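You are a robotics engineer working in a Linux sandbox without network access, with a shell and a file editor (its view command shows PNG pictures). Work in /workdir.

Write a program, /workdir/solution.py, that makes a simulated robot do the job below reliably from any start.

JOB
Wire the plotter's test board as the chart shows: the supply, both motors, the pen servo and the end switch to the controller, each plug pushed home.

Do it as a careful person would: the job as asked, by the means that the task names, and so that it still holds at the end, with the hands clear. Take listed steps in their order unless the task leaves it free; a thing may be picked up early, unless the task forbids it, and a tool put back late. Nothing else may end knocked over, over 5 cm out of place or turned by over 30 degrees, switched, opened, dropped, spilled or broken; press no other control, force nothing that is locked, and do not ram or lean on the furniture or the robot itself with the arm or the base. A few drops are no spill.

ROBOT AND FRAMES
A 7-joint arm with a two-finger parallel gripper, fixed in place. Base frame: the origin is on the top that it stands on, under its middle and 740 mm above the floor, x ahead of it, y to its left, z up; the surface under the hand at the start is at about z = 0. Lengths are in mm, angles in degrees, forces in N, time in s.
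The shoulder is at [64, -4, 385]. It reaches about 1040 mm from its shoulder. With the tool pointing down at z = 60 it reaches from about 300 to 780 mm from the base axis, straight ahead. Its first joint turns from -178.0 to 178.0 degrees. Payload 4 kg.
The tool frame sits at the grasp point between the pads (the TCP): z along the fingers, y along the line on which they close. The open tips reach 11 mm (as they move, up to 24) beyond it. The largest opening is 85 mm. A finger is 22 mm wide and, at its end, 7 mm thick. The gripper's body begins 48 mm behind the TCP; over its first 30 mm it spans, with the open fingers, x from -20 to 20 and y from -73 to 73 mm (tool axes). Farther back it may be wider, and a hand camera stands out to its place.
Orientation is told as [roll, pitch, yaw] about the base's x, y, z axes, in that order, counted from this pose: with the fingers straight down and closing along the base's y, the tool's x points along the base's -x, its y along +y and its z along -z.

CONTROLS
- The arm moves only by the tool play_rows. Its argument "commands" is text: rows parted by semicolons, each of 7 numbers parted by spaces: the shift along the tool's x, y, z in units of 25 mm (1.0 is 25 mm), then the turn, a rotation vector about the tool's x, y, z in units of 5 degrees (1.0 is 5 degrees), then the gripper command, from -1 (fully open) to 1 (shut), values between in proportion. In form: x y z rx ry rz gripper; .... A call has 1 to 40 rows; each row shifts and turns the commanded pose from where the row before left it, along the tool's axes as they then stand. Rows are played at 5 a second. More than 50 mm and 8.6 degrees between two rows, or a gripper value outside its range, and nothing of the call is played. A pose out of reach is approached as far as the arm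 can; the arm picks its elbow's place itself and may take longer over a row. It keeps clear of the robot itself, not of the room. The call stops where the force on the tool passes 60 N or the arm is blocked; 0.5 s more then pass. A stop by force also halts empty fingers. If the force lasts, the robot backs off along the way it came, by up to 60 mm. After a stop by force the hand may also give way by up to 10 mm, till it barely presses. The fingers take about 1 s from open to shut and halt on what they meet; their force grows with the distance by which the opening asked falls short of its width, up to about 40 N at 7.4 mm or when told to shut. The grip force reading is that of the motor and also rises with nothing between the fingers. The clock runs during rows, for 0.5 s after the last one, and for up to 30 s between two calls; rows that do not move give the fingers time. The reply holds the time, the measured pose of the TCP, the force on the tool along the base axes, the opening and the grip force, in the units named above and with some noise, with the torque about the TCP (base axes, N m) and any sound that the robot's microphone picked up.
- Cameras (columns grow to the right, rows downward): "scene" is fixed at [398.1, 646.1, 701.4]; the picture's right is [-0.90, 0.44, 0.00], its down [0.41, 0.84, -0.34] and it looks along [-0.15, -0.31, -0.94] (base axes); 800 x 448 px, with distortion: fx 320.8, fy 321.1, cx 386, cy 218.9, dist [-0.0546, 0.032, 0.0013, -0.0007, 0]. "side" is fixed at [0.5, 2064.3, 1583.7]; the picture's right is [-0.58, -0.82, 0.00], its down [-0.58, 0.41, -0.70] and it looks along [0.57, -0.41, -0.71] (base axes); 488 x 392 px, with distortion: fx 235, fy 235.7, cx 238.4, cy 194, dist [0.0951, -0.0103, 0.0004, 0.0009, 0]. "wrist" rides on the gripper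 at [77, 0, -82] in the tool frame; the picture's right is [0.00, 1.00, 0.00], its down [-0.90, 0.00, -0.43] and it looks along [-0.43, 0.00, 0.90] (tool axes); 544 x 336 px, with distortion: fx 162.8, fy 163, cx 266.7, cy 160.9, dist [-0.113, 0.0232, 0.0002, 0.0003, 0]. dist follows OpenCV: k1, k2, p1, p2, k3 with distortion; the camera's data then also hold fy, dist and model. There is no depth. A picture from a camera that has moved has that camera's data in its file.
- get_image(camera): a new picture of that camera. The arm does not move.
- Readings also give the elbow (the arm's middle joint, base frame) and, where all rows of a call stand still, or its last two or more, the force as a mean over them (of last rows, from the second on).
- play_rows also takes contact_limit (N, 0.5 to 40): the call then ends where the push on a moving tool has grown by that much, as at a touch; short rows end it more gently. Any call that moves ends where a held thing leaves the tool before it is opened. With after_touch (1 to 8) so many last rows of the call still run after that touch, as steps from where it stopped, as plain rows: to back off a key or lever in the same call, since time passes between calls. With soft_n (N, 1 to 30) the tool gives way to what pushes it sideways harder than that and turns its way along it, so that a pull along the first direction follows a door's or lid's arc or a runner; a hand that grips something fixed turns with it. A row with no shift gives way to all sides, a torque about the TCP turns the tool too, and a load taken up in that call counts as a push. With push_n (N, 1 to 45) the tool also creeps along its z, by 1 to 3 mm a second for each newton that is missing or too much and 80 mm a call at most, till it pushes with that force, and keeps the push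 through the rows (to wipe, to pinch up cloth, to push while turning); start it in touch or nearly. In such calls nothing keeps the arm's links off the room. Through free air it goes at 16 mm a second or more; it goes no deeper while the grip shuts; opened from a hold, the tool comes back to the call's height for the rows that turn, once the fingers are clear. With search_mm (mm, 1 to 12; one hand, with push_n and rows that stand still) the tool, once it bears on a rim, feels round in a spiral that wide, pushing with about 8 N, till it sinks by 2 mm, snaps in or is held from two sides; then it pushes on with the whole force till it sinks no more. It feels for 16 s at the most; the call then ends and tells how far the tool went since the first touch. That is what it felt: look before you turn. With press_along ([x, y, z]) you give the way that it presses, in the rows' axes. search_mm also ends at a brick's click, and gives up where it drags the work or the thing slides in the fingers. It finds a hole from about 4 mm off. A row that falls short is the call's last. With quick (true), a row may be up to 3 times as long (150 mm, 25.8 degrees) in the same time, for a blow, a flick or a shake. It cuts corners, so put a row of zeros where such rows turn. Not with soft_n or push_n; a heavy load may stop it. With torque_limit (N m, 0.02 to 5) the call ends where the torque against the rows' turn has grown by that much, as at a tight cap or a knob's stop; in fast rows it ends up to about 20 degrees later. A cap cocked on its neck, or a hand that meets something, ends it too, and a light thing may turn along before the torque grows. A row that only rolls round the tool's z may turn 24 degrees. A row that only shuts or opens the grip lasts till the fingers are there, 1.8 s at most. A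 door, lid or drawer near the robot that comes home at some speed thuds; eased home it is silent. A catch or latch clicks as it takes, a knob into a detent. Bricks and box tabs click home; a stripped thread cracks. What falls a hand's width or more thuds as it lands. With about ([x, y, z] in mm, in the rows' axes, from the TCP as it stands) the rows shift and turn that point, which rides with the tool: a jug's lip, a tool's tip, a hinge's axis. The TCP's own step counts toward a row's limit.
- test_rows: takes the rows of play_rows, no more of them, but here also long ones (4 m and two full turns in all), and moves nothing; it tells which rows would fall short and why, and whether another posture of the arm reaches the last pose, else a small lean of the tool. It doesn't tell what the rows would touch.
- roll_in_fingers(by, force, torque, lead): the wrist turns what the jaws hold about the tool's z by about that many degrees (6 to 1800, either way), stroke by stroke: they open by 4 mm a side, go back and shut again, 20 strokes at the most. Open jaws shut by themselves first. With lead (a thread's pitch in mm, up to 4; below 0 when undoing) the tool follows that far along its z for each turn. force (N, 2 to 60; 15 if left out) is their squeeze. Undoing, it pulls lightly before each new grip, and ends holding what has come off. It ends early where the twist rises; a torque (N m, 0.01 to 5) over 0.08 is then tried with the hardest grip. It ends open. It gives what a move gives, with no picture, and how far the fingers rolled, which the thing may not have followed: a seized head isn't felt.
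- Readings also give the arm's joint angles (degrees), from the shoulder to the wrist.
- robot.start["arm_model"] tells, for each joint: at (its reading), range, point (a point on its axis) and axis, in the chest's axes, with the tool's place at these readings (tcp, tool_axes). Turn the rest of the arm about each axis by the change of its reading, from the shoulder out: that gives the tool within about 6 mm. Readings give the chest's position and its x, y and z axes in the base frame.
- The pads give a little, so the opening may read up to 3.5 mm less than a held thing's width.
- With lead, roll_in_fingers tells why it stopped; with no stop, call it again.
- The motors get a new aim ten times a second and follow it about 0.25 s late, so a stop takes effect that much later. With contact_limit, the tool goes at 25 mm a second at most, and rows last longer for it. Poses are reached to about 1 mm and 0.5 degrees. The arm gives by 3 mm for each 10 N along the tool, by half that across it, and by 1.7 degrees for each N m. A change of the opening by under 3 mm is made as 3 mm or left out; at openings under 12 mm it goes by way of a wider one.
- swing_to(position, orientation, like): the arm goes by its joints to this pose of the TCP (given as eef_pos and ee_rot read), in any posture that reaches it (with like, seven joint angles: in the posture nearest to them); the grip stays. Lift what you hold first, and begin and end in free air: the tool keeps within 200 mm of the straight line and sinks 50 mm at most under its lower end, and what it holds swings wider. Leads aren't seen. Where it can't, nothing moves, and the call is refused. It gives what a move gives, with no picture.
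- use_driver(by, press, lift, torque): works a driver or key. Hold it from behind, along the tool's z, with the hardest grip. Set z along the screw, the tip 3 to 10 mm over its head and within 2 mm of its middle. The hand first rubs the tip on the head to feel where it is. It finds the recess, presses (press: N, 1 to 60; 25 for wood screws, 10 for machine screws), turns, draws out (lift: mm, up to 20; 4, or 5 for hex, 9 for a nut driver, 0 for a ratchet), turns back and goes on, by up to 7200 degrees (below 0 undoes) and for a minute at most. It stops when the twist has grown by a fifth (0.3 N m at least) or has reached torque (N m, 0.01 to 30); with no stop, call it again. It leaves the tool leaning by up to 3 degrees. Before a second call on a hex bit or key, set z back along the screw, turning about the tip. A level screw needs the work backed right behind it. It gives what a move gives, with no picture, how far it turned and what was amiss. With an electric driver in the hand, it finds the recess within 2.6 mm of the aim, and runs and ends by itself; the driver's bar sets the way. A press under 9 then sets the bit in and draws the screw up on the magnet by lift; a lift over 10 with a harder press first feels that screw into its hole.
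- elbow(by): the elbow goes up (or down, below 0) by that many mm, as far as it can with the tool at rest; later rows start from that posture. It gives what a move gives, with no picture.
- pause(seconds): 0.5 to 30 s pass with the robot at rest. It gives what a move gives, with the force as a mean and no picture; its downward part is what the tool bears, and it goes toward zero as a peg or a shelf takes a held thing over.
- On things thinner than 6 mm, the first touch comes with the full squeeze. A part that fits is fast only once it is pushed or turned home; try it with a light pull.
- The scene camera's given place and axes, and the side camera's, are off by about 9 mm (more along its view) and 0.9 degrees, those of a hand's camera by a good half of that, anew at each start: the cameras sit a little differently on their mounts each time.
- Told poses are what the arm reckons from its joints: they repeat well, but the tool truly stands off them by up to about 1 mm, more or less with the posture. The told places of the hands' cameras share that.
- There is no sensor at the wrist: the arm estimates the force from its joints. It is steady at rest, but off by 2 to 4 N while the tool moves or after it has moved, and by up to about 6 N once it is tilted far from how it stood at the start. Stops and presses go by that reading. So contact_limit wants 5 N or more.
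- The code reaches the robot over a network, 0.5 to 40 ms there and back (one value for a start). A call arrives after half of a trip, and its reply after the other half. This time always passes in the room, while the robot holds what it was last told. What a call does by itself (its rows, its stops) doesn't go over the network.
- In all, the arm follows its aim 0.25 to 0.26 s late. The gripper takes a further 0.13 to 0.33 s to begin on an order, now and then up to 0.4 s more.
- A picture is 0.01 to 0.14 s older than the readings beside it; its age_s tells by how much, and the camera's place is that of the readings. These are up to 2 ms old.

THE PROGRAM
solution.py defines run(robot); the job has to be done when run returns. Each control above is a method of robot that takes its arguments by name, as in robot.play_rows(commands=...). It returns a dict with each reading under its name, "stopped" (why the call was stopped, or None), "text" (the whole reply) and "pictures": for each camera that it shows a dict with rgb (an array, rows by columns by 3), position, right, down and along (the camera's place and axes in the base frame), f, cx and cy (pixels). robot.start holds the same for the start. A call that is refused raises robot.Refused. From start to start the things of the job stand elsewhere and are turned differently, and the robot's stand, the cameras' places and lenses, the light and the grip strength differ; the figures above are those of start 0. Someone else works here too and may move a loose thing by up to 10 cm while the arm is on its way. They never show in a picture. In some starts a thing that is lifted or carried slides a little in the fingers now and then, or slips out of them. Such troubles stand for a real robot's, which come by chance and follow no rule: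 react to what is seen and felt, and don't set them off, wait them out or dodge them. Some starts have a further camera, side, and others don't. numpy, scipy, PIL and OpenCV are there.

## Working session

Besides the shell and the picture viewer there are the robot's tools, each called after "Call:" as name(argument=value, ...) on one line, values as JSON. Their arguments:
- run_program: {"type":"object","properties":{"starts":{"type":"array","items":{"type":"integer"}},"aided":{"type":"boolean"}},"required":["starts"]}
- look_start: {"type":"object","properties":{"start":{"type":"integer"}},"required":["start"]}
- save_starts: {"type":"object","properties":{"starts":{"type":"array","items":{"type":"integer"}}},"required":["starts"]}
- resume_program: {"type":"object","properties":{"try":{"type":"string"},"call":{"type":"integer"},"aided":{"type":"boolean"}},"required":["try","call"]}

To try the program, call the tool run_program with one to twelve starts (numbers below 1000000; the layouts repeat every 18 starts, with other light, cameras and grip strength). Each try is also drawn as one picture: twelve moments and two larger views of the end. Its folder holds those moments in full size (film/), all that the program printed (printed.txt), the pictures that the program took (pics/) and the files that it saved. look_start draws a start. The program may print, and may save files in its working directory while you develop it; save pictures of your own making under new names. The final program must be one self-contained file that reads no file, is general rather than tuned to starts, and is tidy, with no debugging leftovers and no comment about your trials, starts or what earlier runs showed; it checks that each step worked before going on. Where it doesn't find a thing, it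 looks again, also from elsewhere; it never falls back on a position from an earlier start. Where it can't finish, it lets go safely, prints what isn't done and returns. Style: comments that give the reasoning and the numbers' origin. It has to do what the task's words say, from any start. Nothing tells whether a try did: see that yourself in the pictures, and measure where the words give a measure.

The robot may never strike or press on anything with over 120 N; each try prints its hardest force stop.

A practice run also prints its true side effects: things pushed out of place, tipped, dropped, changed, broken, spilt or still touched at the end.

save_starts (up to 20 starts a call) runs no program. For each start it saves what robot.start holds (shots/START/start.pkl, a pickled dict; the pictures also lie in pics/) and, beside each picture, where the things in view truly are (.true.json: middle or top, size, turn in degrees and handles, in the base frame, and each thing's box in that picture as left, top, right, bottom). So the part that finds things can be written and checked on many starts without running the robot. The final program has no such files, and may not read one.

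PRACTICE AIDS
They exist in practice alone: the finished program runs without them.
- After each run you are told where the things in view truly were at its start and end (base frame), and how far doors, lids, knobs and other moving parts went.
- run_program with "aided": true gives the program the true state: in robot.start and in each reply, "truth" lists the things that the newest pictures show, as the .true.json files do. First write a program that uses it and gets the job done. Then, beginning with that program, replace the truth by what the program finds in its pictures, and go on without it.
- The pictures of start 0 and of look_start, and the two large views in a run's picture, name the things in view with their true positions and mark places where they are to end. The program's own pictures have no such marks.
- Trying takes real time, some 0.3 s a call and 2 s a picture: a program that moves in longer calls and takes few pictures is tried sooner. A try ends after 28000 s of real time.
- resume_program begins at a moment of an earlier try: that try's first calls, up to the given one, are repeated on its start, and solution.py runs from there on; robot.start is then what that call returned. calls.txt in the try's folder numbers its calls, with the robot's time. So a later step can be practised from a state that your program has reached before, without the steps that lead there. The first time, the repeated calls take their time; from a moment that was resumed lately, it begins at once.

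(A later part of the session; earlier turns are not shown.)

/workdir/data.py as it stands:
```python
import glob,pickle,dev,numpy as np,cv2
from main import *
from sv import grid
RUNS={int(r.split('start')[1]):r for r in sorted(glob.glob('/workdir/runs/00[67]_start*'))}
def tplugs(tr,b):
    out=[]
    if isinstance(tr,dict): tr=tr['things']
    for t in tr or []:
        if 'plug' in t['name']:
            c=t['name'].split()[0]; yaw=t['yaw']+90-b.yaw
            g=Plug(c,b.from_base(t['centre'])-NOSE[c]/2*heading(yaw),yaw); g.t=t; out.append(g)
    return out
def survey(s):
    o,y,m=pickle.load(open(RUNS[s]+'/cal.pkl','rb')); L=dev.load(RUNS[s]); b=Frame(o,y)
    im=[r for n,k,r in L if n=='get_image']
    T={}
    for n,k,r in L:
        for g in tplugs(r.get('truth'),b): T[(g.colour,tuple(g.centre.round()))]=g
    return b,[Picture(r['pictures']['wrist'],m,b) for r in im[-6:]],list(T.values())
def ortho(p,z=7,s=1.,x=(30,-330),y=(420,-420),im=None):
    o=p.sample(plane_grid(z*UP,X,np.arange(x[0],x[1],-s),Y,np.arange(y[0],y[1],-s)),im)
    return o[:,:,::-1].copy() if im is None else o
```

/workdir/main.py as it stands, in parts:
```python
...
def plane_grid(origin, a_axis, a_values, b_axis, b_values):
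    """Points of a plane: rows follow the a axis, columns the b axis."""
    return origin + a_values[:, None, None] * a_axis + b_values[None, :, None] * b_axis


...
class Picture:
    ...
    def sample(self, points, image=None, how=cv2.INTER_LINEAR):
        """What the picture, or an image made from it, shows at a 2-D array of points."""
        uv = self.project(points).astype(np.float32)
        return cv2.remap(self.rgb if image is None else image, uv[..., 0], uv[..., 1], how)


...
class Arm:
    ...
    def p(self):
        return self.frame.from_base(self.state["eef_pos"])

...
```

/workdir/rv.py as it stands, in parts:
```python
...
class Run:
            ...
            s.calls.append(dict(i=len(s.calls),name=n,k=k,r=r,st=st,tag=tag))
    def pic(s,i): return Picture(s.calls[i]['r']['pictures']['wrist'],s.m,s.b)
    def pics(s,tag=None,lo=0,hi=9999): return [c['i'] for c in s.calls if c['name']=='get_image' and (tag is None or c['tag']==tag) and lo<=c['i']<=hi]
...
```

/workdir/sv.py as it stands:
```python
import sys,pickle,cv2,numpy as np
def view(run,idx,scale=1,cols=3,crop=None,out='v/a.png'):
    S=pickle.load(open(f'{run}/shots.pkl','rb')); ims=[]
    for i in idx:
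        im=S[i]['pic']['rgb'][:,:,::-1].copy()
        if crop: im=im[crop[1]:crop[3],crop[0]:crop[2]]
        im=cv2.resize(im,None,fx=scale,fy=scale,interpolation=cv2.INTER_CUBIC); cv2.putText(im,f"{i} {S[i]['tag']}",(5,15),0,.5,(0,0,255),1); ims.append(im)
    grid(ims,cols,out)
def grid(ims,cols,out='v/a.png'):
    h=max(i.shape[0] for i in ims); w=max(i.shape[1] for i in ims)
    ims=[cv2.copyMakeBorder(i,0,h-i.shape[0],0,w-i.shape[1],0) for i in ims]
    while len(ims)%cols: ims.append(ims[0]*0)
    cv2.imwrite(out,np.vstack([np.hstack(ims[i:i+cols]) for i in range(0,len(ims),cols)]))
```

Call:
run_program(starts=[5,23,41,59,13,31,49,67,0,17], aided=true)

```text
start 5: the program ran to its end; ended at 94 s after 55 calls; force stops 0; side effects: none; picture: runs/016_start5/film.png
truly, at the start (base frame, mm): black lead middle [534.0, 5.0, 3.0]; black plug middle [470.0, -83.0, 7.0], turned 131.0 degrees; black plug middle [434.0, -36.0, 7.0], turned 128.0 degrees; red lead middle [797.0, -231.0, 4.0]; red plug middle [785.0, -337.0, 7.0], turned 160.0 degrees; red plug middle [730.0, -316.0, 7.0], turned 156.0 degrees; blue lead middle [488.0, 132.0, 3.0]; blue plug middle [417.0, 51.0, 7.0], turned 123.0 degrees; blue plug middle [385.0, 101.0, 7.0], turned 123.0 degrees; orange lead middle [711.0, -236.0, 3.0]; orange plug middle [628.0, -303.0, 7.0], turned 112.0 degrees; orange plug middle [603.0, -249.0, 7.0], turned 112.0 degrees; green lead middle [537.0, -29.0, 4.0]; green plug middle [549.0, -135.0, 7.0], turned 167.0 degrees; green plug middle [489.0, -126.0, 7.0], turned 169.0 degrees; wiring chart middle [225.0, -342.0, 133.0], turned 145.0 degrees
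truly, at the end (base frame, mm): black lead middle [319.0, 196.0, 4.0]; black plug middle [262.0, 102.0, 8.0], turned 132.0 degrees; black plug middle [222.0, 155.0, 7.0], turned 137.0 degrees; red lead middle [797.0, -231.0, 4.0]; red plug middle [785.0, -337.0, 7.0], turned 160.0 degrees; red plug middle [730.0, -316.0, 7.0], turned 156.0 degrees; blue lead middle [488.0, 132.0, 3.0]; blue plug middle [417.0, 51.0, 7.0], turned 123.0 degrees; blue plug middle [385.0, 101.0, 7.0], turned 123.0 degrees; orange lead middle [711.0, -236.0, 3.0]; orange plug middle [628.0, -303.0, 7.0], turned 112.0 degrees; orange plug middle [603.0, -249.0, 7.0], turned 112.0 degrees; green lead middle [485.0, -14.0, 3.0]; green plug middle [537.0, -111.0, 7.0], turned -166.0 degrees; green plug middle [480.0, -119.0, 7.0], turned -166.0 degrees

start 23: the program ran to its end; ended at 86 s after 55 calls; force stops 0; side effects: none; picture: runs/016_start23/film.png
truly, at the start (base frame, mm): black lead middle [534.0, 5.0, 3.0]; black plug middle [470.0, -83.0, 7.0], turned 131.0 degrees; black plug middle [434.0, -36.0, 7.0], turned 128.0 degrees; red lead middle [797.0, -231.0, 4.0]; red plug middle [785.0, -337.0, 7.0], turned 160.0 degrees; red plug middle [730.0, -316.0, 7.0], turned 156.0 degrees; blue lead middle [488.0, 132.0, 3.0]; blue plug middle [417.0, 51.0, 7.0], turned 123.0 degrees; blue plug middle [385.0, 101.0, 7.0], turned 123.0 degrees; orange lead middle [711.0, -236.0, 3.0]; orange plug middle [628.0, -303.0, 7.0], turned 112.0 degrees; orange plug middle [603.0, -249.0, 7.0], turned 112.0 degrees; green lead middle [537.0, -29.0, 4.0]; green plug middle [549.0, -135.0, 7.0], turned 167.0 degrees; green plug middle [489.0, -126.0, 7.0],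 turned 169.0 degrees
truly, at the end (base frame, mm): black lead middle [320.0, 201.0, 4.0]; black plug middle [254.0, 116.0, 7.0], turned 122.0 degrees; black plug middle [227.0, 157.0, 8.0], turned 136.0 degrees; red lead middle [797.0, -231.0, 4.0]; red plug middle [785.0, -337.0, 7.0], turned 160.0 degrees; red plug middle [730.0, -316.0, 7.0], turned 156.0 degrees; blue lead middle [488.0, 132.0, 3.0]; blue plug middle [417.0, 51.0, 7.0], turned 123.0 degrees; blue plug middle [385.0, 101.0, 7.0], turned 123.0 degrees; orange lead middle [711.0, -236.0, 3.0]; orange plug middle [628.0, -303.0, 7.0], turned 112.0 degrees; orange plug middle [603.0, -249.0, 7.0], turned 112.0 degrees; green lead middle [514.0, -20.0, 24.0]; green plug middle [531.0, -118.0, 10.0], turned 101.0 degrees; green plug middle [484.0, -121.0, 8.0], turned -126.0 degrees

start 41: the program ran to its end; ended at 100 s after 55 calls; force stops 0; side effects: none; picture: runs/016_start41/film.png
truly, at the start (base frame, mm): black lead middle [534.0, 5.0, 3.0]; black plug middle [470.0, -83.0, 7.0], turned 131.0 degrees; black plug middle [434.0, -36.0, 7.0], turned 128.0 degrees; red lead middle [797.0, -231.0, 4.0]; red plug middle [785.0, -337.0, 7.0], turned 160.0 degrees; red plug middle [730.0, -316.0, 7.0], turned 156.0 degrees; blue lead middle [488.0, 132.0, 3.0]; blue plug middle [417.0, 51.0, 7.0], turned 123.0 degrees; blue plug middle [385.0, 101.0, 7.0], turned 123.0 degrees; orange lead middle [711.0, -236.0, 3.0]; orange plug middle [628.0, -303.0, 7.0], turned 112.0 degrees; orange plug middle [603.0, -249.0, 7.0], turned 112.0 degrees; green lead middle [537.0, -29.0, 4.0]; green plug middle [549.0, -135.0, 7.0], turned 167.0 degrees; green plug middle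 [489.0, -126.0, 7.0], turned 169.0 degrees; wiring chart middle [225.0, -342.0, 133.0], turned 145.0 degrees
truly, at the end (base frame, mm): black lead middle [535.0, -13.0, 3.0]; black plug middle [448.0, -72.0, 7.0], turned 107.0 degrees; black plug middle [433.0, -36.0, 7.0], turned 120.0 degrees; red lead middle [797.0, -231.0, 4.0]; red plug middle [785.0, -337.0, 7.0], turned 160.0 degrees; red plug middle [730.0, -316.0, 7.0], turned 156.0 degrees; blue lead middle [488.0, 132.0, 3.0]; blue plug middle [417.0, 51.0, 7.0], turned 123.0 degrees; blue plug middle [385.0, 101.0, 7.0], turned 123.0 degrees; orange lead middle [711.0, -236.0, 3.0]; orange plug middle [628.0, -303.0, 7.0], turned 112.0 degrees; orange plug middle [603.0, -249.0, 7.0], turned 112.0 degrees; green lead middle [324.0, 195.0, 4.0]; green plug middle [263.0, 103.0, 8.0], turned 130.0 degrees; green plug middle [225.0, 158.0, 7.0], turned 131.0 degrees

start 59: the program ran to its end; ended at 93 s after 55 calls; force stops 0; side effects: none; picture: runs/016_start59/film.png
truly, at the start (base frame, mm): black lead middle [534.0, 5.0, 3.0]; black plug middle [470.0, -83.0, 7.0], turned 131.0 degrees; black plug middle [434.0, -36.0, 7.0], turned 128.0 degrees; red lead middle [797.0, -231.0, 4.0]; red plug middle [785.0, -337.0, 7.0], turned 160.0 degrees; red plug middle [730.0, -316.0, 7.0], turned 156.0 degrees; blue lead middle [488.0, 132.0, 3.0]; blue plug middle [417.0, 51.0, 7.0], turned 123.0 degrees; blue plug middle [385.0, 101.0, 7.0], turned 123.0 degrees; orange lead middle [711.0, -236.0, 3.0]; orange plug middle [628.0, -303.0, 7.0], turned 112.0 degrees; orange plug middle [603.0, -249.0, 7.0], turned 112.0 degrees; green lead middle [537.0, -29.0, 4.0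]; green plug middle [549.0, -135.0, 7.0], turned 167.0 degrees; green plug middle [489.0, -126.0, 7.0], turned 169.0 degrees; wiring chart middle [225.0, -342.0, 133.0], turned 145.0 degrees
truly, at the end (base frame, mm): black lead middle [541.0, -19.0, 4.0]; black plug middle [452.0, -38.0, 7.0], turned -62.0 degrees; black plug middle [438.0, -5.0, 9.0], turned -110.0 degrees; red lead middle [797.0, -231.0, 4.0]; red plug middle [785.0, -337.0, 7.0], turned 160.0 degrees; red plug middle [730.0, -316.0, 7.0], turned 156.0 degrees; blue lead middle [488.0, 132.0, 3.0]; blue plug middle [417.0, 51.0, 7.0], turned 123.0 degrees; blue plug middle [385.0, 101.0, 7.0], turned 123.0 degrees; orange lead middle [711.0, -236.0, 3.0]; orange plug middle [628.0, -303.0, 7.0], turned 112.0 degrees; orange plug middle [603.0, -249.0, 7.0], turned 112.0 degrees; green lead middle [317.0, 205.0, 4.0]; green plug middle [260.0, 111.0, 7.0], turned 130.0 degrees; green plug middle [227.0, 157.0, 8.0], turned 135.0 degrees

start 13: the program ran to its end; ended at 85 s after 55 calls; force stops 0; side effects: none; picture: runs/016_start13/film.png
truly, at the start (base frame, mm): black lead middle [457.0, 107.0, 4.0]; black plug middle [434.0, 9.0, 7.0], turned 147.0 degrees; black plug middle [382.0, 23.0, 7.0], turned 151.0 degrees; red lead middle [763.0, -134.0, 3.0]; red plug middle [714.0, -230.0, 7.0], turned 137.0 degrees; red plug middle [670.0, -189.0, 7.0], turned 137.0 degrees; blue lead middle [423.0, 104.0, 4.0]; blue plug middle [327.0, 60.0, 7.0], turned 99.0 degrees; blue plug middle [315.0, 118.0, 7.0], turned 100.0 degrees; orange lead middle [641.0, -34.0, 5.0]; orange plug middle [625.0, -140.0, 7.0], turned 156.0 degrees; orange plug middle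 [570.0, -116.0, 7.0], turned 153.0 degrees; green lead middle [604.0, -1.0, 3.0]; green plug middle [524.0, -74.0, 7.0], turned 117.0 degrees; green plug middle [499.0, -19.0, 7.0], turned 115.0 degrees
truly, at the end (base frame, mm): black lead middle [274.0, 299.0, 2.0]; black plug middle [221.0, 207.0, 12.0], turned 132.0 degrees; black plug middle [196.0, 234.0, 7.0], turned 152.0 degrees; red lead middle [763.0, -134.0, 3.0]; red plug middle [714.0, -230.0, 7.0], turned 137.0 degrees; red plug middle [670.0, -189.0, 7.0], turned 137.0 degrees; blue lead middle [423.0, 105.0, 3.0]; blue plug middle [327.0, 60.0, 7.0], turned 99.0 degrees; blue plug middle [315.0, 118.0, 7.0], turned 99.0 degrees; orange lead middle [641.0, -34.0, 5.0]; orange plug middle [625.0, -140.0, 7.0], turned 156.0 degrees; orange plug middle [570.0, -116.0, 7.0], turned 153.0 degrees; green lead middle [604.0, -1.0, 3.0]; green plug middle [524.0, -74.0, 7.0], turned 117.0 degrees; green plug middle [499.0, -19.0, 7.0], turned 115.0 degrees; wiring chart middle [347.0, -375.0, 133.0], turned 130.0 degrees

start 31: the program ran to its end; ended at 92 s after 55 calls; force stops 0; side effects: none; picture: runs/016_start31/film.png
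truly, at the start (base frame, mm): black lead middle [457.0, 107.0, 4.0]; black plug middle [434.0, 8.0, 7.0], turned 147.0 degrees; black plug middle [382.0, 22.0, 7.0], turned 151.0 degrees; red lead middle [763.0, -134.0, 3.0]; red plug middle [714.0, -230.0, 7.0], turned 137.0 degrees; red plug middle [670.0, -189.0, 7.0], turned 137.0 degrees; blue lead middle [423.0, 104.0, 4.0]; blue plug middle [327.0, 60.0, 7.0], turned 99.0 degrees; blue plug middle [315.0, 118.0, 7.0], turned 100.0 degrees; orange lead middle [641.0, -34.0, 5.0]; orange plug middle [625.0, -140.0, 7.0], turned 156.0 degrees; orange plug middle [570.0, -116.0, 7.0], turned 153.0 degrees; green lead middle [604.0, -2.0, 3.0]; green plug middle [524.0, -74.0, 7.0], turned 117.0 degrees; green plug middle [499.0, -20.0, 7.0], turned 115.0 degrees; wiring chart middle [347.0, -375.0, 133.0], turned 130.0 degrees
truly, at the end (base frame, mm): black lead middle [275.0, 313.0, 4.0]; black plug middle [233.0, 215.0, 7.0], turned 136.0 degrees; black plug middle [182.0, 254.0, 7.0], turned 137.0 degrees; red lead middle [763.0, -134.0, 3.0]; red plug middle [714.0, -230.0, 7.0], turned 137.0 degrees; red plug middle [670.0, -189.0, 7.0], turned 137.0 degrees; blue lead middle [423.0, 106.0, 3.0]; blue plug middle [327.0, 60.0, 7.0], turned 99.0 degrees; blue plug middle [315.0, 118.0, 7.0], turned 100.0 degrees; orange lead middle [641.0, -34.0, 5.0]; orange plug middle [625.0, -140.0, 7.0], turned 156.0 degrees; orange plug middle [570.0, -116.0, 7.0], turned 153.0 degrees; green lead middle [604.0, -2.0, 3.0]; green plug middle [524.0, -74.0, 7.0], turned 117.0 degrees; green plug middle [499.0, -20.0, 7.0], turned 115.0 degrees; wiring chart middle [347.0, -375.0, 133.0], turned 130.0 degrees

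start 49: the program ran to its end; ended at 92 s after 54 calls; force stops 0; side effects: none; picture: runs/016_start49/film.png
truly, at the start (base frame, mm): black lead middle [457.0, 107.0, 4.0]; black plug middle [434.0, 9.0, 7.0], turned 147.0 degrees; black plug middle [382.0, 23.0, 7.0], turned 151.0 degrees; red lead middle [763.0, -134.0, 3.0]; red plug middle [714.0, -230.0, 7.0], turned 137.0 degrees; red plug middle [670.0, -189.0, 7.0], turned 137.0 degrees; blue lead middle [423.0, 104.0, 4.0]; blue plug middle [327.0, 60.0, 7.0], turned 99.0 degrees; blue plug middle [315.0, 118.0, 7.0], turned 100.0 degrees; orange lead middle [641.0, -34.0, 5.0]; orange plug middle [625.0, -140.0, 7.0], turned 156.0 degrees; orange plug middle [570.0, -116.0, 7.0], turned 153.0 degrees; green lead middle [604.0, -1.0, 3.0]; green plug middle [524.0, -74.0, 7.0], turned 117.0 degrees; green plug middle [499.0, -19.0, 7.0], turned 115.0 degrees; wiring chart middle [347.0, -375.0, 133.0], turned 130.0 degrees
truly, at the end (base frame, mm): black lead middle [486.0, 93.0, 20.0]; black plug middle [445.0, 1.0, 8.0], turned 109.0 degrees; black plug middle [406.0, 24.0, 9.0], turned -140.0 degrees; red lead middle [763.0, -134.0, 3.0]; red plug middle [714.0, -230.0, 7.0], turned 137.0 degrees; red plug middle [670.0, -189.0, 7.0], turned 137.0 degrees; blue lead middle [289.0, 300.0, 4.0]; blue plug middle [227.0, 210.0, 8.0], turned 131.0 degrees; blue plug middle [195.0, 255.0, 7.0], turned 137.0 degrees; orange lead middle [641.0, -34.0, 5.0]; orange plug middle [625.0, -140.0, 7.0], turned 156.0 degrees; orange plug middle [570.0, -116.0, 7.0], turned 153.0 degrees; green lead middle [604.0, -1.0, 3.0]; green plug middle [524.0, -74.0, 7.0], turned 117.0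 degrees; green plug middle [499.0, -19.0, 7.0], turned 115.0 degrees; wiring chart middle [347.0, -375.0, 133.0], turned 130.0 degrees

start 67: the program ran to its end; ended at 89 s after 55 calls; force stops 0; side effects: none; picture: runs/016_start67/film.png
truly, at the start (base frame, mm): black lead middle [457.0, 107.0, 4.0]; black plug middle [434.0, 9.0, 7.0], turned 147.0 degrees; black plug middle [382.0, 23.0, 7.0], turned 151.0 degrees; red lead middle [763.0, -134.0, 3.0]; red plug middle [714.0, -230.0, 7.0], turned 137.0 degrees; red plug middle [670.0, -189.0, 7.0], turned 137.0 degrees; blue lead middle [423.0, 104.0, 4.0]; blue plug middle [327.0, 60.0, 7.0], turned 99.0 degrees; blue plug middle [315.0, 118.0, 7.0], turned 100.0 degrees; orange lead middle [641.0, -34.0, 5.0]; orange plug middle [625.0, -140.0, 7.0], turned 156.0 degrees; orange plug middle [570.0, -116.0, 7.0], turned 153.0 degrees; green lead middle [604.0, -1.0, 3.0]; green plug middle [524.0, -74.0, 7.0], turned 117.0 degrees; green plug middle [499.0, -19.0, 7.0], turned 115.0 degrees; wiring chart middle [347.0, -375.0, 133.0], turned 130.0 degrees
truly, at the end (base frame, mm): black lead middle [459.0, 106.0, 3.0]; black plug middle [434.0, 9.0, 7.0], turned 147.0 degrees; black plug middle [383.0, 23.0, 7.0], turned 149.0 degrees; red lead middle [763.0, -134.0, 3.0]; red plug middle [714.0, -230.0, 7.0], turned 137.0 degrees; red plug middle [670.0, -189.0, 7.0], turned 137.0 degrees; blue lead middle [274.0, 313.0, 4.0]; blue plug middle [227.0, 219.0, 7.0], turned 133.0 degrees; blue plug middle [182.0, 255.0, 7.0], turned 138.0 degrees; orange lead middle [641.0, -34.0, 5.0]; orange plug middle [625.0, -140.0, 7.0], turned 156.0 degrees; orange plug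 middle [570.0, -116.0, 7.0], turned 153.0 degrees; green lead middle [604.0, -1.0, 3.0]; green plug middle [524.0, -74.0, 7.0], turned 117.0 degrees; green plug middle [499.0, -19.0, 7.0], turned 115.0 degrees; wiring chart middle [347.0, -375.0, 133.0], turned 130.0 degrees

start 0: the program ran to its end; ended at 90 s after 56 calls; force stops 0; side effects: none; picture: runs/016_start0/film.png
truly, at the start (base frame, mm): black lead middle [464.0, 360.0, 3.0]; black plug middle [449.0, 253.0, 7.0], turned 157.0 degrees; black plug middle [394.0, 278.0, 7.0], turned 156.0 degrees; red lead middle [759.0, 460.0, 2.0]; red plug middle [768.0, 353.0, 7.0], turned 168.0 degrees; red plug middle [709.0, 365.0, 7.0], turned 168.0 degrees; blue lead middle [313.0, 353.0, 3.0]; blue plug middle [280.0, 250.0, 7.0], turned 146.0 degrees; blue plug middle [230.0, 284.0, 7.0], turned 146.0 degrees; orange lead middle [740.0, 331.0, 3.0]; orange plug middle [714.0, 226.0, 7.0], turned 150.0 degrees; orange plug middle [662.0, 256.0, 7.0], turned 150.0 degrees; green lead middle [526.0, 379.0, 4.0]; green plug middle [549.0, 274.0, 7.0], turned 177.0 degrees; green plug middle [491.0, 278.0, 7.0], turned 177.0 degrees
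truly, at the end (base frame, mm): black lead middle [464.0, 360.0, 3.0]; black plug middle [449.0, 253.0, 7.0], turned 157.0 degrees; black plug middle [394.0, 278.0, 7.0], turned 156.0 degrees; red lead middle [756.0, 453.0, 2.0]; red plug middle [733.0, 349.0, 7.0], turned 154.0 degrees; red plug middle [709.0, 365.0, 7.0], turned 170.0 degrees; blue lead middle [313.0, 353.0, 3.0]; blue plug middle [280.0, 250.0, 7.0], turned 146.0 degrees; blue plug middle [230.0, 284.0, 7.0], turned 146.0 degrees; orange lead middle [77.0, 364.0, 3.0]; orange plug middle [120.0, 264.0, 7.0], turned -177.0 degrees; orange plug middle [47.0, 259.0, 7.0], turned -178.0 degrees; green lead middle [526.0, 379.0, 4.0]; green plug middle [549.0, 274.0, 7.0], turned 177.0 degrees; green plug middle [491.0, 278.0, 7.0], turned 177.0 degrees; wiring chart middle [505.0, -66.0, 133.0], turned -170.0 degrees

start 17: the program ran to its end; ended at 94 s after 54 calls; force stops 0; side effects: none; picture: runs/016_start17/film.png
truly, at the start (base frame, mm): black lead middle [571.0, -1.0, 3.0]; black plug middle [504.0, -86.0, 7.0], turned 126.0 degrees; black plug middle [469.0, -37.0, 7.0], turned 126.0 degrees; red lead middle [790.0, -196.0, 3.0]; red plug middle [799.0, -303.0, 7.0], turned 169.0 degrees; red plug middle [740.0, -291.0, 7.0], turned 169.0 degrees; blue lead middle [504.0, 114.0, 3.0]; blue plug middle [453.0, 19.0, 7.0], turned 135.0 degrees; blue plug middle [410.0, 61.0, 7.0], turned 135.0 degrees; orange lead middle [659.0, -19.0, 3.0]; orange plug middle [660.0, -127.0, 7.0], turned 164.0 degrees; orange plug middle [602.0, -111.0, 7.0], turned 164.0 degrees; green lead middle [613.0, -92.0, 3.0]; green plug middle [559.0, -172.0, 7.0], turned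 139.0 degrees; green plug middle [514.0, -132.0, 7.0], turned 139.0 degrees; wiring chart middle [275.0, -364.0, 133.0], turned 132.0 degrees
truly, at the end (base frame, mm): black lead middle [571.0, -1.0, 3.0]; black plug middle [504.0, -86.0, 7.0], turned 126.0 degrees; black plug middle [469.0, -37.0, 7.0], turned 126.0 degrees; red lead middle [790.0, -196.0, 3.0]; red plug middle [799.0, -303.0, 7.0], turned 169.0 degrees; red plug middle [740.0, -291.0, 7.0], turned 169.0 degrees; blue lead middle [504.0, 114.0, 3.0]; blue plug middle [453.0, 19.0, 7.0], turned 135.0 degrees; blue plug middle [410.0, 61.0, 7.0], turned 135.0 degrees; orange lead middle [659.0, -25.0, 3.0]; orange plug middle [660.0, -127.0, 7.0], turned 162.0 degrees; orange plug middle [619.0, -126.0, 7.0], turned 174.0 degrees; green lead middle [322.0, 195.0, 4.0]; green plug middle [262.0, 122.0, 7.0], turned 130.0 degrees; green plug middle [225.0, 155.0, 7.0], turned 138.0 degrees; wiring chart middle [275.0, -364.0, 133.0], turned 132.0 degrees
```

```bash
cd /workdir && python3 - <<'E' && echo ok
import rv,cv2,numpy as np
from data import ortho
from sv import grid
ims=[]
for k in (5,23,41,59,13,31,49,67,0,17):
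    R=rv.Run(f'016_start{k}'); I=R.pics('after'); P=[R.pic(i) for i in I]
    im=np.hstack([ortho(p,s=1.7,x=(30,-330),y=y) for p,y in zip(P[::-1],((380,0),(0,-300),(-300,-620)))])
    h=R.pics('hang'); H=[cv2.resize(R.calls[i]['r']['pictures']['wrist']['rgb'][60:272,190:350,::-1],None,fx=1,fy=1) for i in h[1:3]]
    im=np.hstack([im]+[x[:im.shape[0]] for x in H]); cv2.putText(im,str(k),(5,im.shape[0]-10),0,.7,(255,0,255),2); ims.append(im)
grid(ims,2,'v/a.png')
E
```

```text
ok
```

View /workdir/v/a.png

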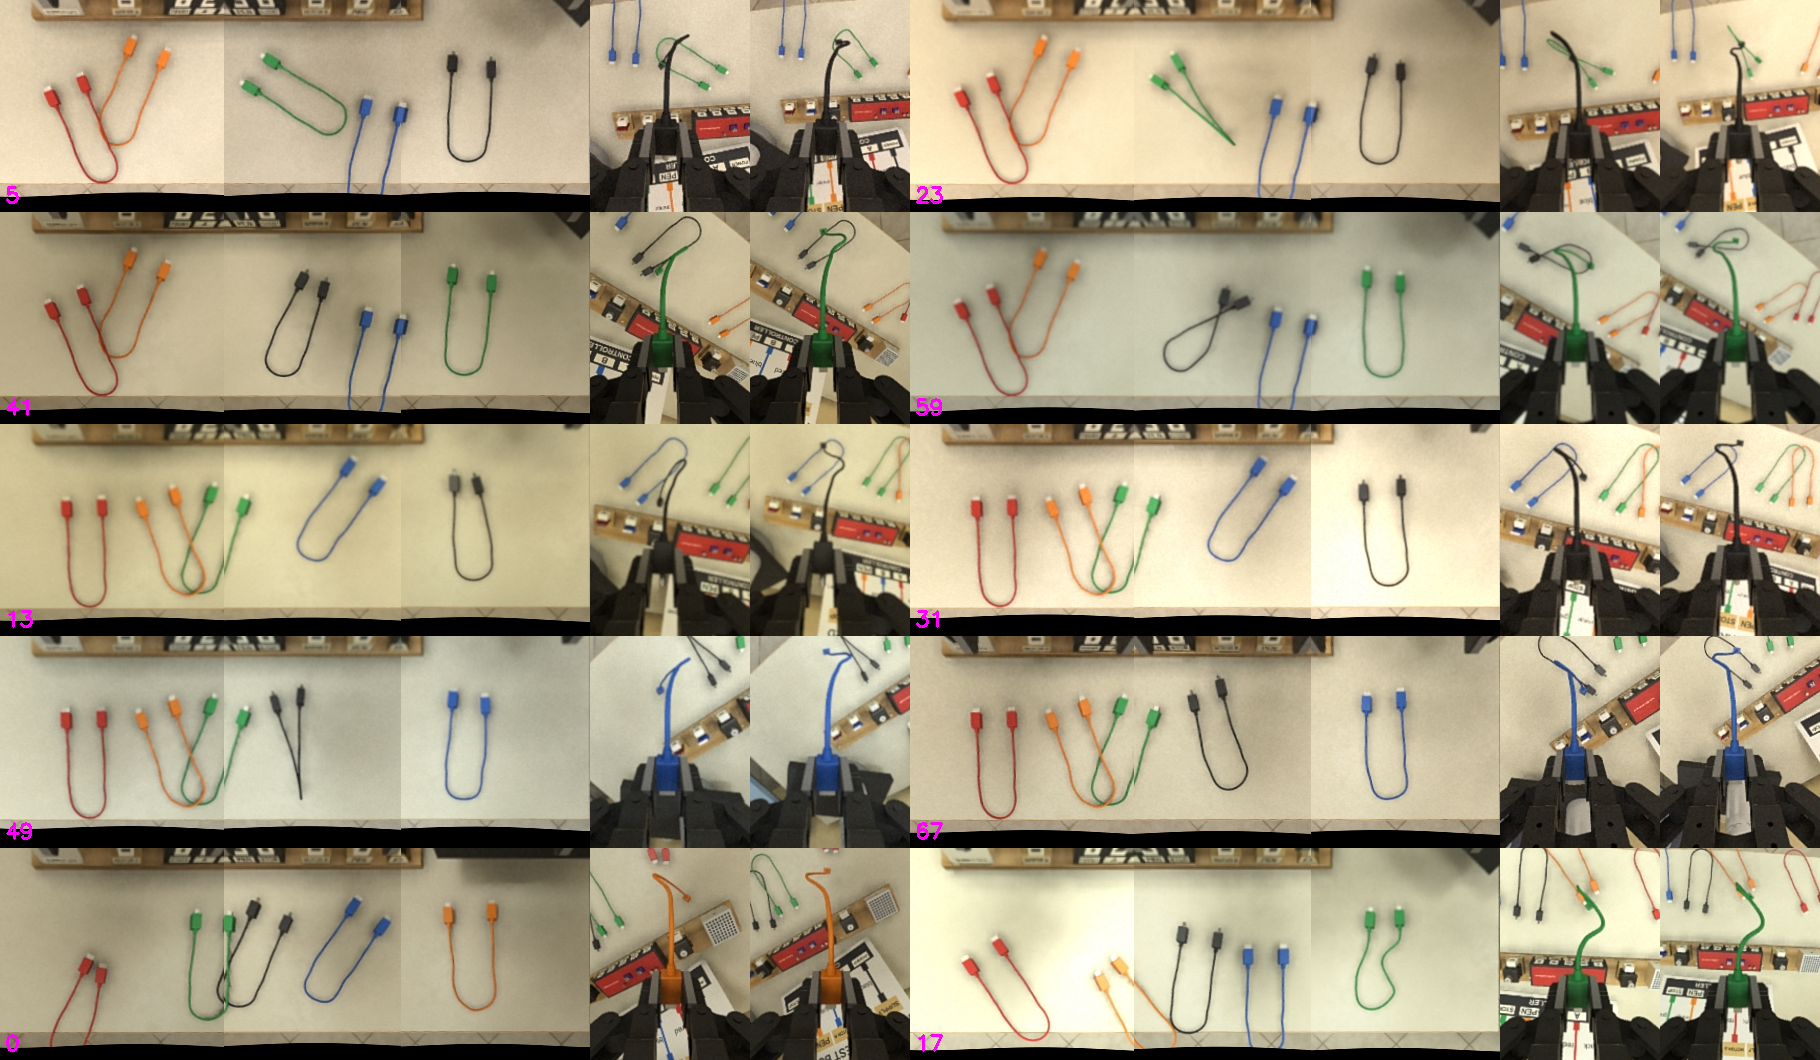

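```bash
cd /workdir && cp main.py old/main_013.py && cp -r src old/src_013 && cat ed.py build.py && python3 - <<'E'
import rv,numpy as np
from main import *
# right edge of the bench, from the wrist pictures over the spare area
for k in (5,13,0,17):
    R=rv.Run(f'016_start{k}'); p=R.pic(R.pics('after')[0])
    ys=np.arange(-560,-700,-5.); g=plane_grid(0,X,np.array([-150.,-200]),Y,ys)
    v=p.sample(g).astype(int)[1]
    print(k,[(int(y),int(c.mean())) for y,c in zip(ys,v)][4:20])
E
```

```text
def sub(path,old,new):
    path='/workdir/src/'+path; s=open(path).read(); assert s.count(old)==1,(path,old[:50],s.count(old)); open(path,'w').write(s.replace(old,new))
def between(path,a,b,new):
    path='/workdir/src/'+path; s=open(path).read(); assert s.count(a)==1,(a,s.count(a)); i=s.index(a); j=s.index(b,i) if b else len(s); open(path,'w').write(s[:i]+new+s[j:])
import glob,sys
src=''.join(open(f).read() for f in sorted(glob.glob('/workdir/src/*.py')))
open('/workdir/main.py','w').write(src)
5 [(-580, 195), (-585, 188), (-590, 190), (-595, 186), (-600, 188), (-605, 183), (-610, 187), (-615, 185), (-620, 190), (-625, 143), (-630, 125), (-635, 118), (-640, 118), (-645, 119), (-650, 120), (-655, 117)]
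13 [(-580, 180), (-585, 179), (-590, 180), (-595, 180), (-600, 178), (-605, 174), (-610, 176), (-615, 178), (-620, 177), (-625, 149), (-630, 89), (-635, 87), (-640, 86), (-645, 87), (-650, 88), (-655, 87)]
0 [(-580, 133), (-585, 131), (-590, 130), (-595, 130), (-600, 131), (-605, 130), (-610, 130), (-615, 133), (-620, 134), (-625, 97), (-630, 84), (-635, 80), (-640, 79), (-645, 77), (-650, 74), (-655, 74)]
17 [(-580, 203), (-585, 204), (-590, 201), (-595, 203), (-600, 197), (-605, 199), (-610, 200), (-615, 202), (-620, 206), (-625, 100), (-630, 98), (-635, 96), (-640, 96), (-645, 92), (-650, 91), (-655, 92)]
```

```bash
cd /workdir && ls && wc -l src/*.py && cat src/a_core.py
```

```text
__pycache__
ba0.py
ba1.py
ba8.pkl
build.py
data.py
dev.py
ed.py
exp.py
lib.py
main.py
meas.py
mkset.py
mont.py
old
ov.py
pics
reach.py
runs
rv.py
set1.pkl
shots
solution.py
solution_dev.py
src
start0
summ.py
sv.py
t2.py
t3.py
t4.py
tdet.py
teval.pkl
teval.py
tilt.py
tplan.py
tshow.py
v
  284 src/a_core.py
  161 src/b_board.py
  248 src/c_plugs.py
  266 src/d_hands.py
  299 src/e_plan.py
 1258 total
import itertools
from collections import namedtuple

import cv2
import numpy as np
from scipy.ndimage import find_objects, label, maximum_filter
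from scipy.optimize import least_squares
from scipy.spatial.transform import Rotation

X, Y, UP = np.eye(3)

# Board frame: origin on the bench under the controller's middle socket, x into the sockets,
# y along the board toward the supply, z up. Sizes were triangulated with the hand camera.
SOCKET_Z = 42.3
Socket = namedtuple("Socket", "y width height is_round")   # of the dark opening
SOCKETS = {
    "supply": Socket(270.0, 7.5, 7.5, True),
    "motor A": Socket(165.0, 14.0, 7.5, False),
    "controller POWER": Socket(80.0, 7.5, 7.5, True),
    "controller A": Socket(40.0, 14.0, 7.5, False),
    "controller B": Socket(0.0, 14.0, 7.5, False),
    "controller PEN": Socket(-40.0, 12.0, 8.0, False),
    "controller STOP": Socket(-80.0, 9.5, 9.0, False),
    "motor B": Socket(-155.0, 14.0, 7.5, False),
    "pen servo": Socket(-225.0, 12.0, 8.0, False),
    "end switch": Socket(-295.0, 9.5, 9.0, False),
}
# What the chart shows; of each lead's two sockets, the one with the lower y comes first.
WIRING = {
    "green": ("end switch", "controller STOP"),
    "orange": ("pen servo", "controller PEN"),
    "blue": ("motor B", "controller B"),
    "red": ("controller A", "motor A"),
    "black": ("controller POWER", "supply"),
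}
LID_CENTRE = np.array([35.0, 0.0, 61.0])   # the controller's red lid
LID_SIZE = (200.0, 62.0)

CAMERA_PLACE = np.array([77.2, 0.0, -82.0])   # the hand camera in the tool frame, as told
CAMERA_TILT = 25.5
SHOULDER = np.array([60.0, 0.0, 385.0])       # from the arm's model, like the next two
WRIST_TO_TCP = 309.5
REACH = (258.0, 726.0)   # shoulder to wrist: 243 at the elbow's limit, 735 stretched, less a margin


# ---------------------------------------------------------------- geometry, camera and arm

def turn(axis, degrees):
    return Rotation.from_euler(axis, degrees, degrees=True).as_matrix()


def tool_axes(attitude):
    """The tool's axes for (yaw, pitch, roll); at zero the fingers point down and the camera is at -x."""
    return turn("ZYX", attitude) @ np.diag([-1.0, 1.0, -1.0])


def heading(yaw):
    return np.array([np.cos(np.radians(yaw)), np.sin(np.radians(yaw)), 0.0])


def bearing(v):
    return float(np.degrees(np.arctan2(v[1], v[0])))


def wrap(degrees):
    return (degrees + 180.0) % 360.0 - 180.0


def norm(v):
    return float(np.linalg.norm(v))


def at_height(p, z):
    return np.array([p[0], p[1], z], float)


def plane_grid(origin, a_axis, a_values, b_axis, b_values):
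    """Points of a plane: rows follow the a axis, columns the b axis."""
    return origin + a_values[:, None, None] * a_axis + b_values[None, :, None] * b_axis


class Frame:
    """An upright frame on the bench: an origin and a yaw."""

    def __init__(self, origin=(0, 0, 0), yaw=0.0):
        self.origin, self.yaw = np.array(origin, float), float(yaw)
        self.axes = turn("z", yaw)

    def to_base(self, p):
        return np.asarray(p, float) @ self.axes.T + self.origin

    def from_base(self, p):
        return (np.asarray(p, float) - self.origin) @ self.axes


class Picture:
    """A picture with its camera in some frame. `mount` corrects the told place (mm) and axes (mrad)."""

    def __init__(self, data, mount=np.zeros(6), frame=Frame()):
        self.rgb = np.asarray(data["rgb"])
        self.f = np.array([data["f"], data.get("fy", data["f"])], float)
        self.c = np.array([data["cx"], data["cy"]], float)
        self.dist = np.zeros(5)
        if data.get("dist") is not None:
            self.dist[:len(data["dist"])] = data["dist"]
        u, _, v = np.linalg.svd(np.array([data["right"], data["down"], data["along"]], float).T)
        self.told_axes, self.told_place = frame.axes.T @ u @ v, frame.from_base(data["position"])
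        self.set_mount(mount)

    def set_mount(self, mount):
        self.place = self.told_place + self.told_axes @ mount[:3]
        self.axes = self.told_axes @ Rotation.from_rotvec(mount[3:] / 1000).as_matrix()

    def tool(self):
        """The TCP and the tool's axes when the hand camera took this picture."""
        axes = self.told_axes @ turn("z", -90) @ turn("y", CAMERA_TILT)
        return self.told_place - axes @ CAMERA_PLACE, axes

    def project(self, points):
        """The pixels of points; far outside the picture for what the lens can't see."""
        q = (np.asarray(points, float) - self.place) @ self.axes
        depth = np.maximum(q[..., 2], 1e-3)
        x, y = q[..., 0] / depth, q[..., 1] / depth
        r2 = np.minimum(x * x + y * y, 25.0)
        k1, k2, p1, p2, k3 = self.dist
        k = 1 + r2 * (k1 + r2 * (k2 + r2 * k3))
        uv = np.stack([x * k + 2 * p1 * x * y + p2 * (r2 + 2 * x * x),
                       y * k + 2 * p2 * x * y + p1 * (r2 + 2 * y * y)], -1) * self.f + self.c
        return np.where(((q[..., 2] > 5) & (r2 < 5.0))[..., None], uv, -1e4)

    def sees(self, points, border=2):
        uv = self.project(points)
        return ((uv >= border) & (uv <= np.array(self.rgb.shape[1::-1]) - 1 - border)).all(-1)

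    def sample(self, points, image=None, how=cv2.INTER_LINEAR):
        """What the picture, or an image made from it, shows at a 2-D array of points."""
        uv = self.project(points).astype(np.float32)
        return cv2.remap(self.rgb if image is None else image, uv[..., 0], uv[..., 1], how)


class Blocked(Exception):
    """A move that was meant to be free was cut short: by an obstacle, or because the plug fell from the hand."""


class Arm:
    """Absolute moves on top of the relative rows, in a frame of one's choice.

    Yaws aren't wrapped: a move turns through their difference, which keeps the last joint in its range."""

    def __init__(self, robot):
        self.robot = robot
        self.state = robot.start
        self.opening = self.width
        self.mount = np.zeros(6)
        self.heard = set()
        self.enter(Frame())

    def enter(self, frame):
        self.frame, self.shoulder = frame, frame.from_base(SHOULDER)
        self.aim_attitude = np.zeros(3)
        self.resync()

    @property
    def p(self):
        return self.frame.from_base(self.state["eef_pos"])

    @property
    def attitude(self):
        roll, pitch, yaw = self.state["ee_rot"]
        return np.array([self.aim_attitude[0] + wrap(yaw - self.frame.yaw - self.aim_attitude[0]), pitch, roll])

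    @property
    def force(self):
        return np.array(self.state.get("mean force", self.state["force"]), float) @ self.frame.axes

    @property
    def width(self):
        return float(self.state["gripper_width"])

    @property
    def holding(self):
        return self.opening == 0 and self.width > 9   # a plug is 13 mm at its thinnest, a cable 4

    def resync(self):
        """Count later moves from the measured pose: right after a stop, and at rest in free air."""
        self.aim, self.aim_attitude = self.p, self.attitude

    def note(self, reply):
        self.state = reply
        self.heard |= {sound for sound in ("snap", "pop") if sound in str(reply.get("heard"))}
        return reply

    def wrist(self, p, attitude):
        """The wrist as seen from the shoulder."""
        return p - WRIST_TO_TCP * tool_axes(attitude)[:, 2] - self.shoulder

    def margin(self, p, attitude):
        """How many mm the wrist stays inside the shell that the arm can reach."""
        d = np.linalg.norm(self.wrist(p, attitude), axis=-1)
        return np.minimum(d - REACH[0], REACH[1] - d)

    def into_reach(self, p, attitude, margin=8.0):
        """The nearest place at the same height that leaves that margin."""
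        w = self.wrist(np.array(p, float), attitude)
        low, high = (np.sqrt(max(d * d - w[2] ** 2, 1.0)) for d in (REACH[0] + margin, REACH[1] - margin))
        return p + at_height(w * (np.clip(norm(w[:2]), low, high) / norm(w[:2]) - 1), 0)

    def last_joint(self, p, attitude):
        """About where the last joint stands, if it is mid-range with the tool at yaw 0."""
        return wrap(180 - bearing(self.wrist(p, attitude))) + attitude[0]

    def play(self, rows, **options):
        grip = float(np.clip(1 - self.opening / 42.5, -1, 1))
        text = "; ".join(" ".join(f"{v:.5f}" for v in (*row, grip)) for row in rows)
        reply = self.note(self.robot.play_rows(commands=text, **options))
        if reply["stopped"] and not options:
            self.resync()
            raise Blocked(reply["stopped"])
        return not reply["stopped"] and "out of reach" not in reply["text"]

    def move(self, p=None, attitude=None, opening=None, step=35.0, rest=2, **options):
        """Go in rows of at most `step` mm, straight as far as the reach allows, then rest for some rows.

        True unless the move was stopped."""
        p = self.aim if p is None else np.array(p, float)
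        attitude = self.aim_attitude if attitude is None else np.array(attitude, float)
        self.opening = self.opening if opening is None else opening
        margin = min(0.0, self.margin(self.aim, self.aim_attitude), self.margin(p, attitude)) - 1.0
        n = int(max(1, np.ceil(norm(p - self.aim) / step), np.ceil(abs(attitude - self.aim_attitude).sum() / 8)))
        here, axes, rows = self.aim, tool_axes(self.aim_attitude), []
        for share in np.arange(1, n + 1) / n:
            between = self.aim_attitude + (attitude - self.aim_attitude) * share
            there = self.into_reach(self.aim + (p - self.aim) * share, between, margin)
            swing = Rotation.from_matrix(axes.T @ tool_axes(between)).as_rotvec()
            parts = int(norm(there - here) // 48) + 1   # a row may be 50 mm long
            for _ in range(parts):
                rows.append([*((there - here) @ axes / parts / 25), *(np.degrees(swing) / parts / 5)])
                axes = axes @ Rotation.from_rotvec(swing / parts).as_matrix()
            here = there
        rows += [[0.0] * 6] * rest
        self.aim, self.aim_attitude = p, (self.aim_attitude + attitude) / 2
        if all(self.play(rows[i:i + 40], **options) for i in range(0, len(rows), 40)):
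            self.aim_attitude = attitude
            return True
        self.resync()
        return False

    def pause(self, seconds):
        self.note(self.robot.pause(seconds=seconds))

    def rise_to(self, z, opening=None):
        if self.aim[2] < z - 1:
            self.move(self.into_reach(at_height(self.aim, z), self.aim_attitude, -6), opening=opening, rest=0)

    def settle_at(self, p, attitude):
        """A move in free air, repeated while the servo's error is over 0.3 mm or 0.4 degrees."""
        for _ in range(3):
            self.move(p, attitude)
            self.resync()
            if norm(self.p - p) < 0.3 and abs(self.attitude - attitude).max() < 0.4:
                break

    def swing(self, p, yaw):
        """In the base frame, to a pose with the tool down, the elbow up and the last joint mid-range."""
        azimuth = bearing(p - SHOULDER)
        like = [azimuth, 35.0, 0.0, 85.0, 0.0, 60.0, wrap(180 + yaw - azimuth)]
        try:
            self.note(self.robot.swing_to(position=[float(v) for v in p],
                                          orientation=[0.0, 0.0, wrap(yaw)], like=like))
            self.pause(0.5)
        except self.robot.Refused:
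            by = like[6] - self.state["joint angles"][6] + azimuth - bearing(self.p - SHOULDER)
            self.move(p, [yaw + 360 * round((self.attitude[0] + by - yaw) / 360), 0, 0])
        self.aim_attitude = np.array([yaw, 0.0, 0.0])
        self.resync()

    def look(self):
        return Picture(self.robot.get_image(camera="wrist")["pictures"]["wrist"], self.mount, self.frame)

    def look_from(self, p, attitude, opening=None):
        """A picture from a pose in free air, or from as near to it as the arm gets."""
        self.move(self.into_reach(p, attitude), attitude, opening, rest=3)
        self.resync()
        return self.look()
```

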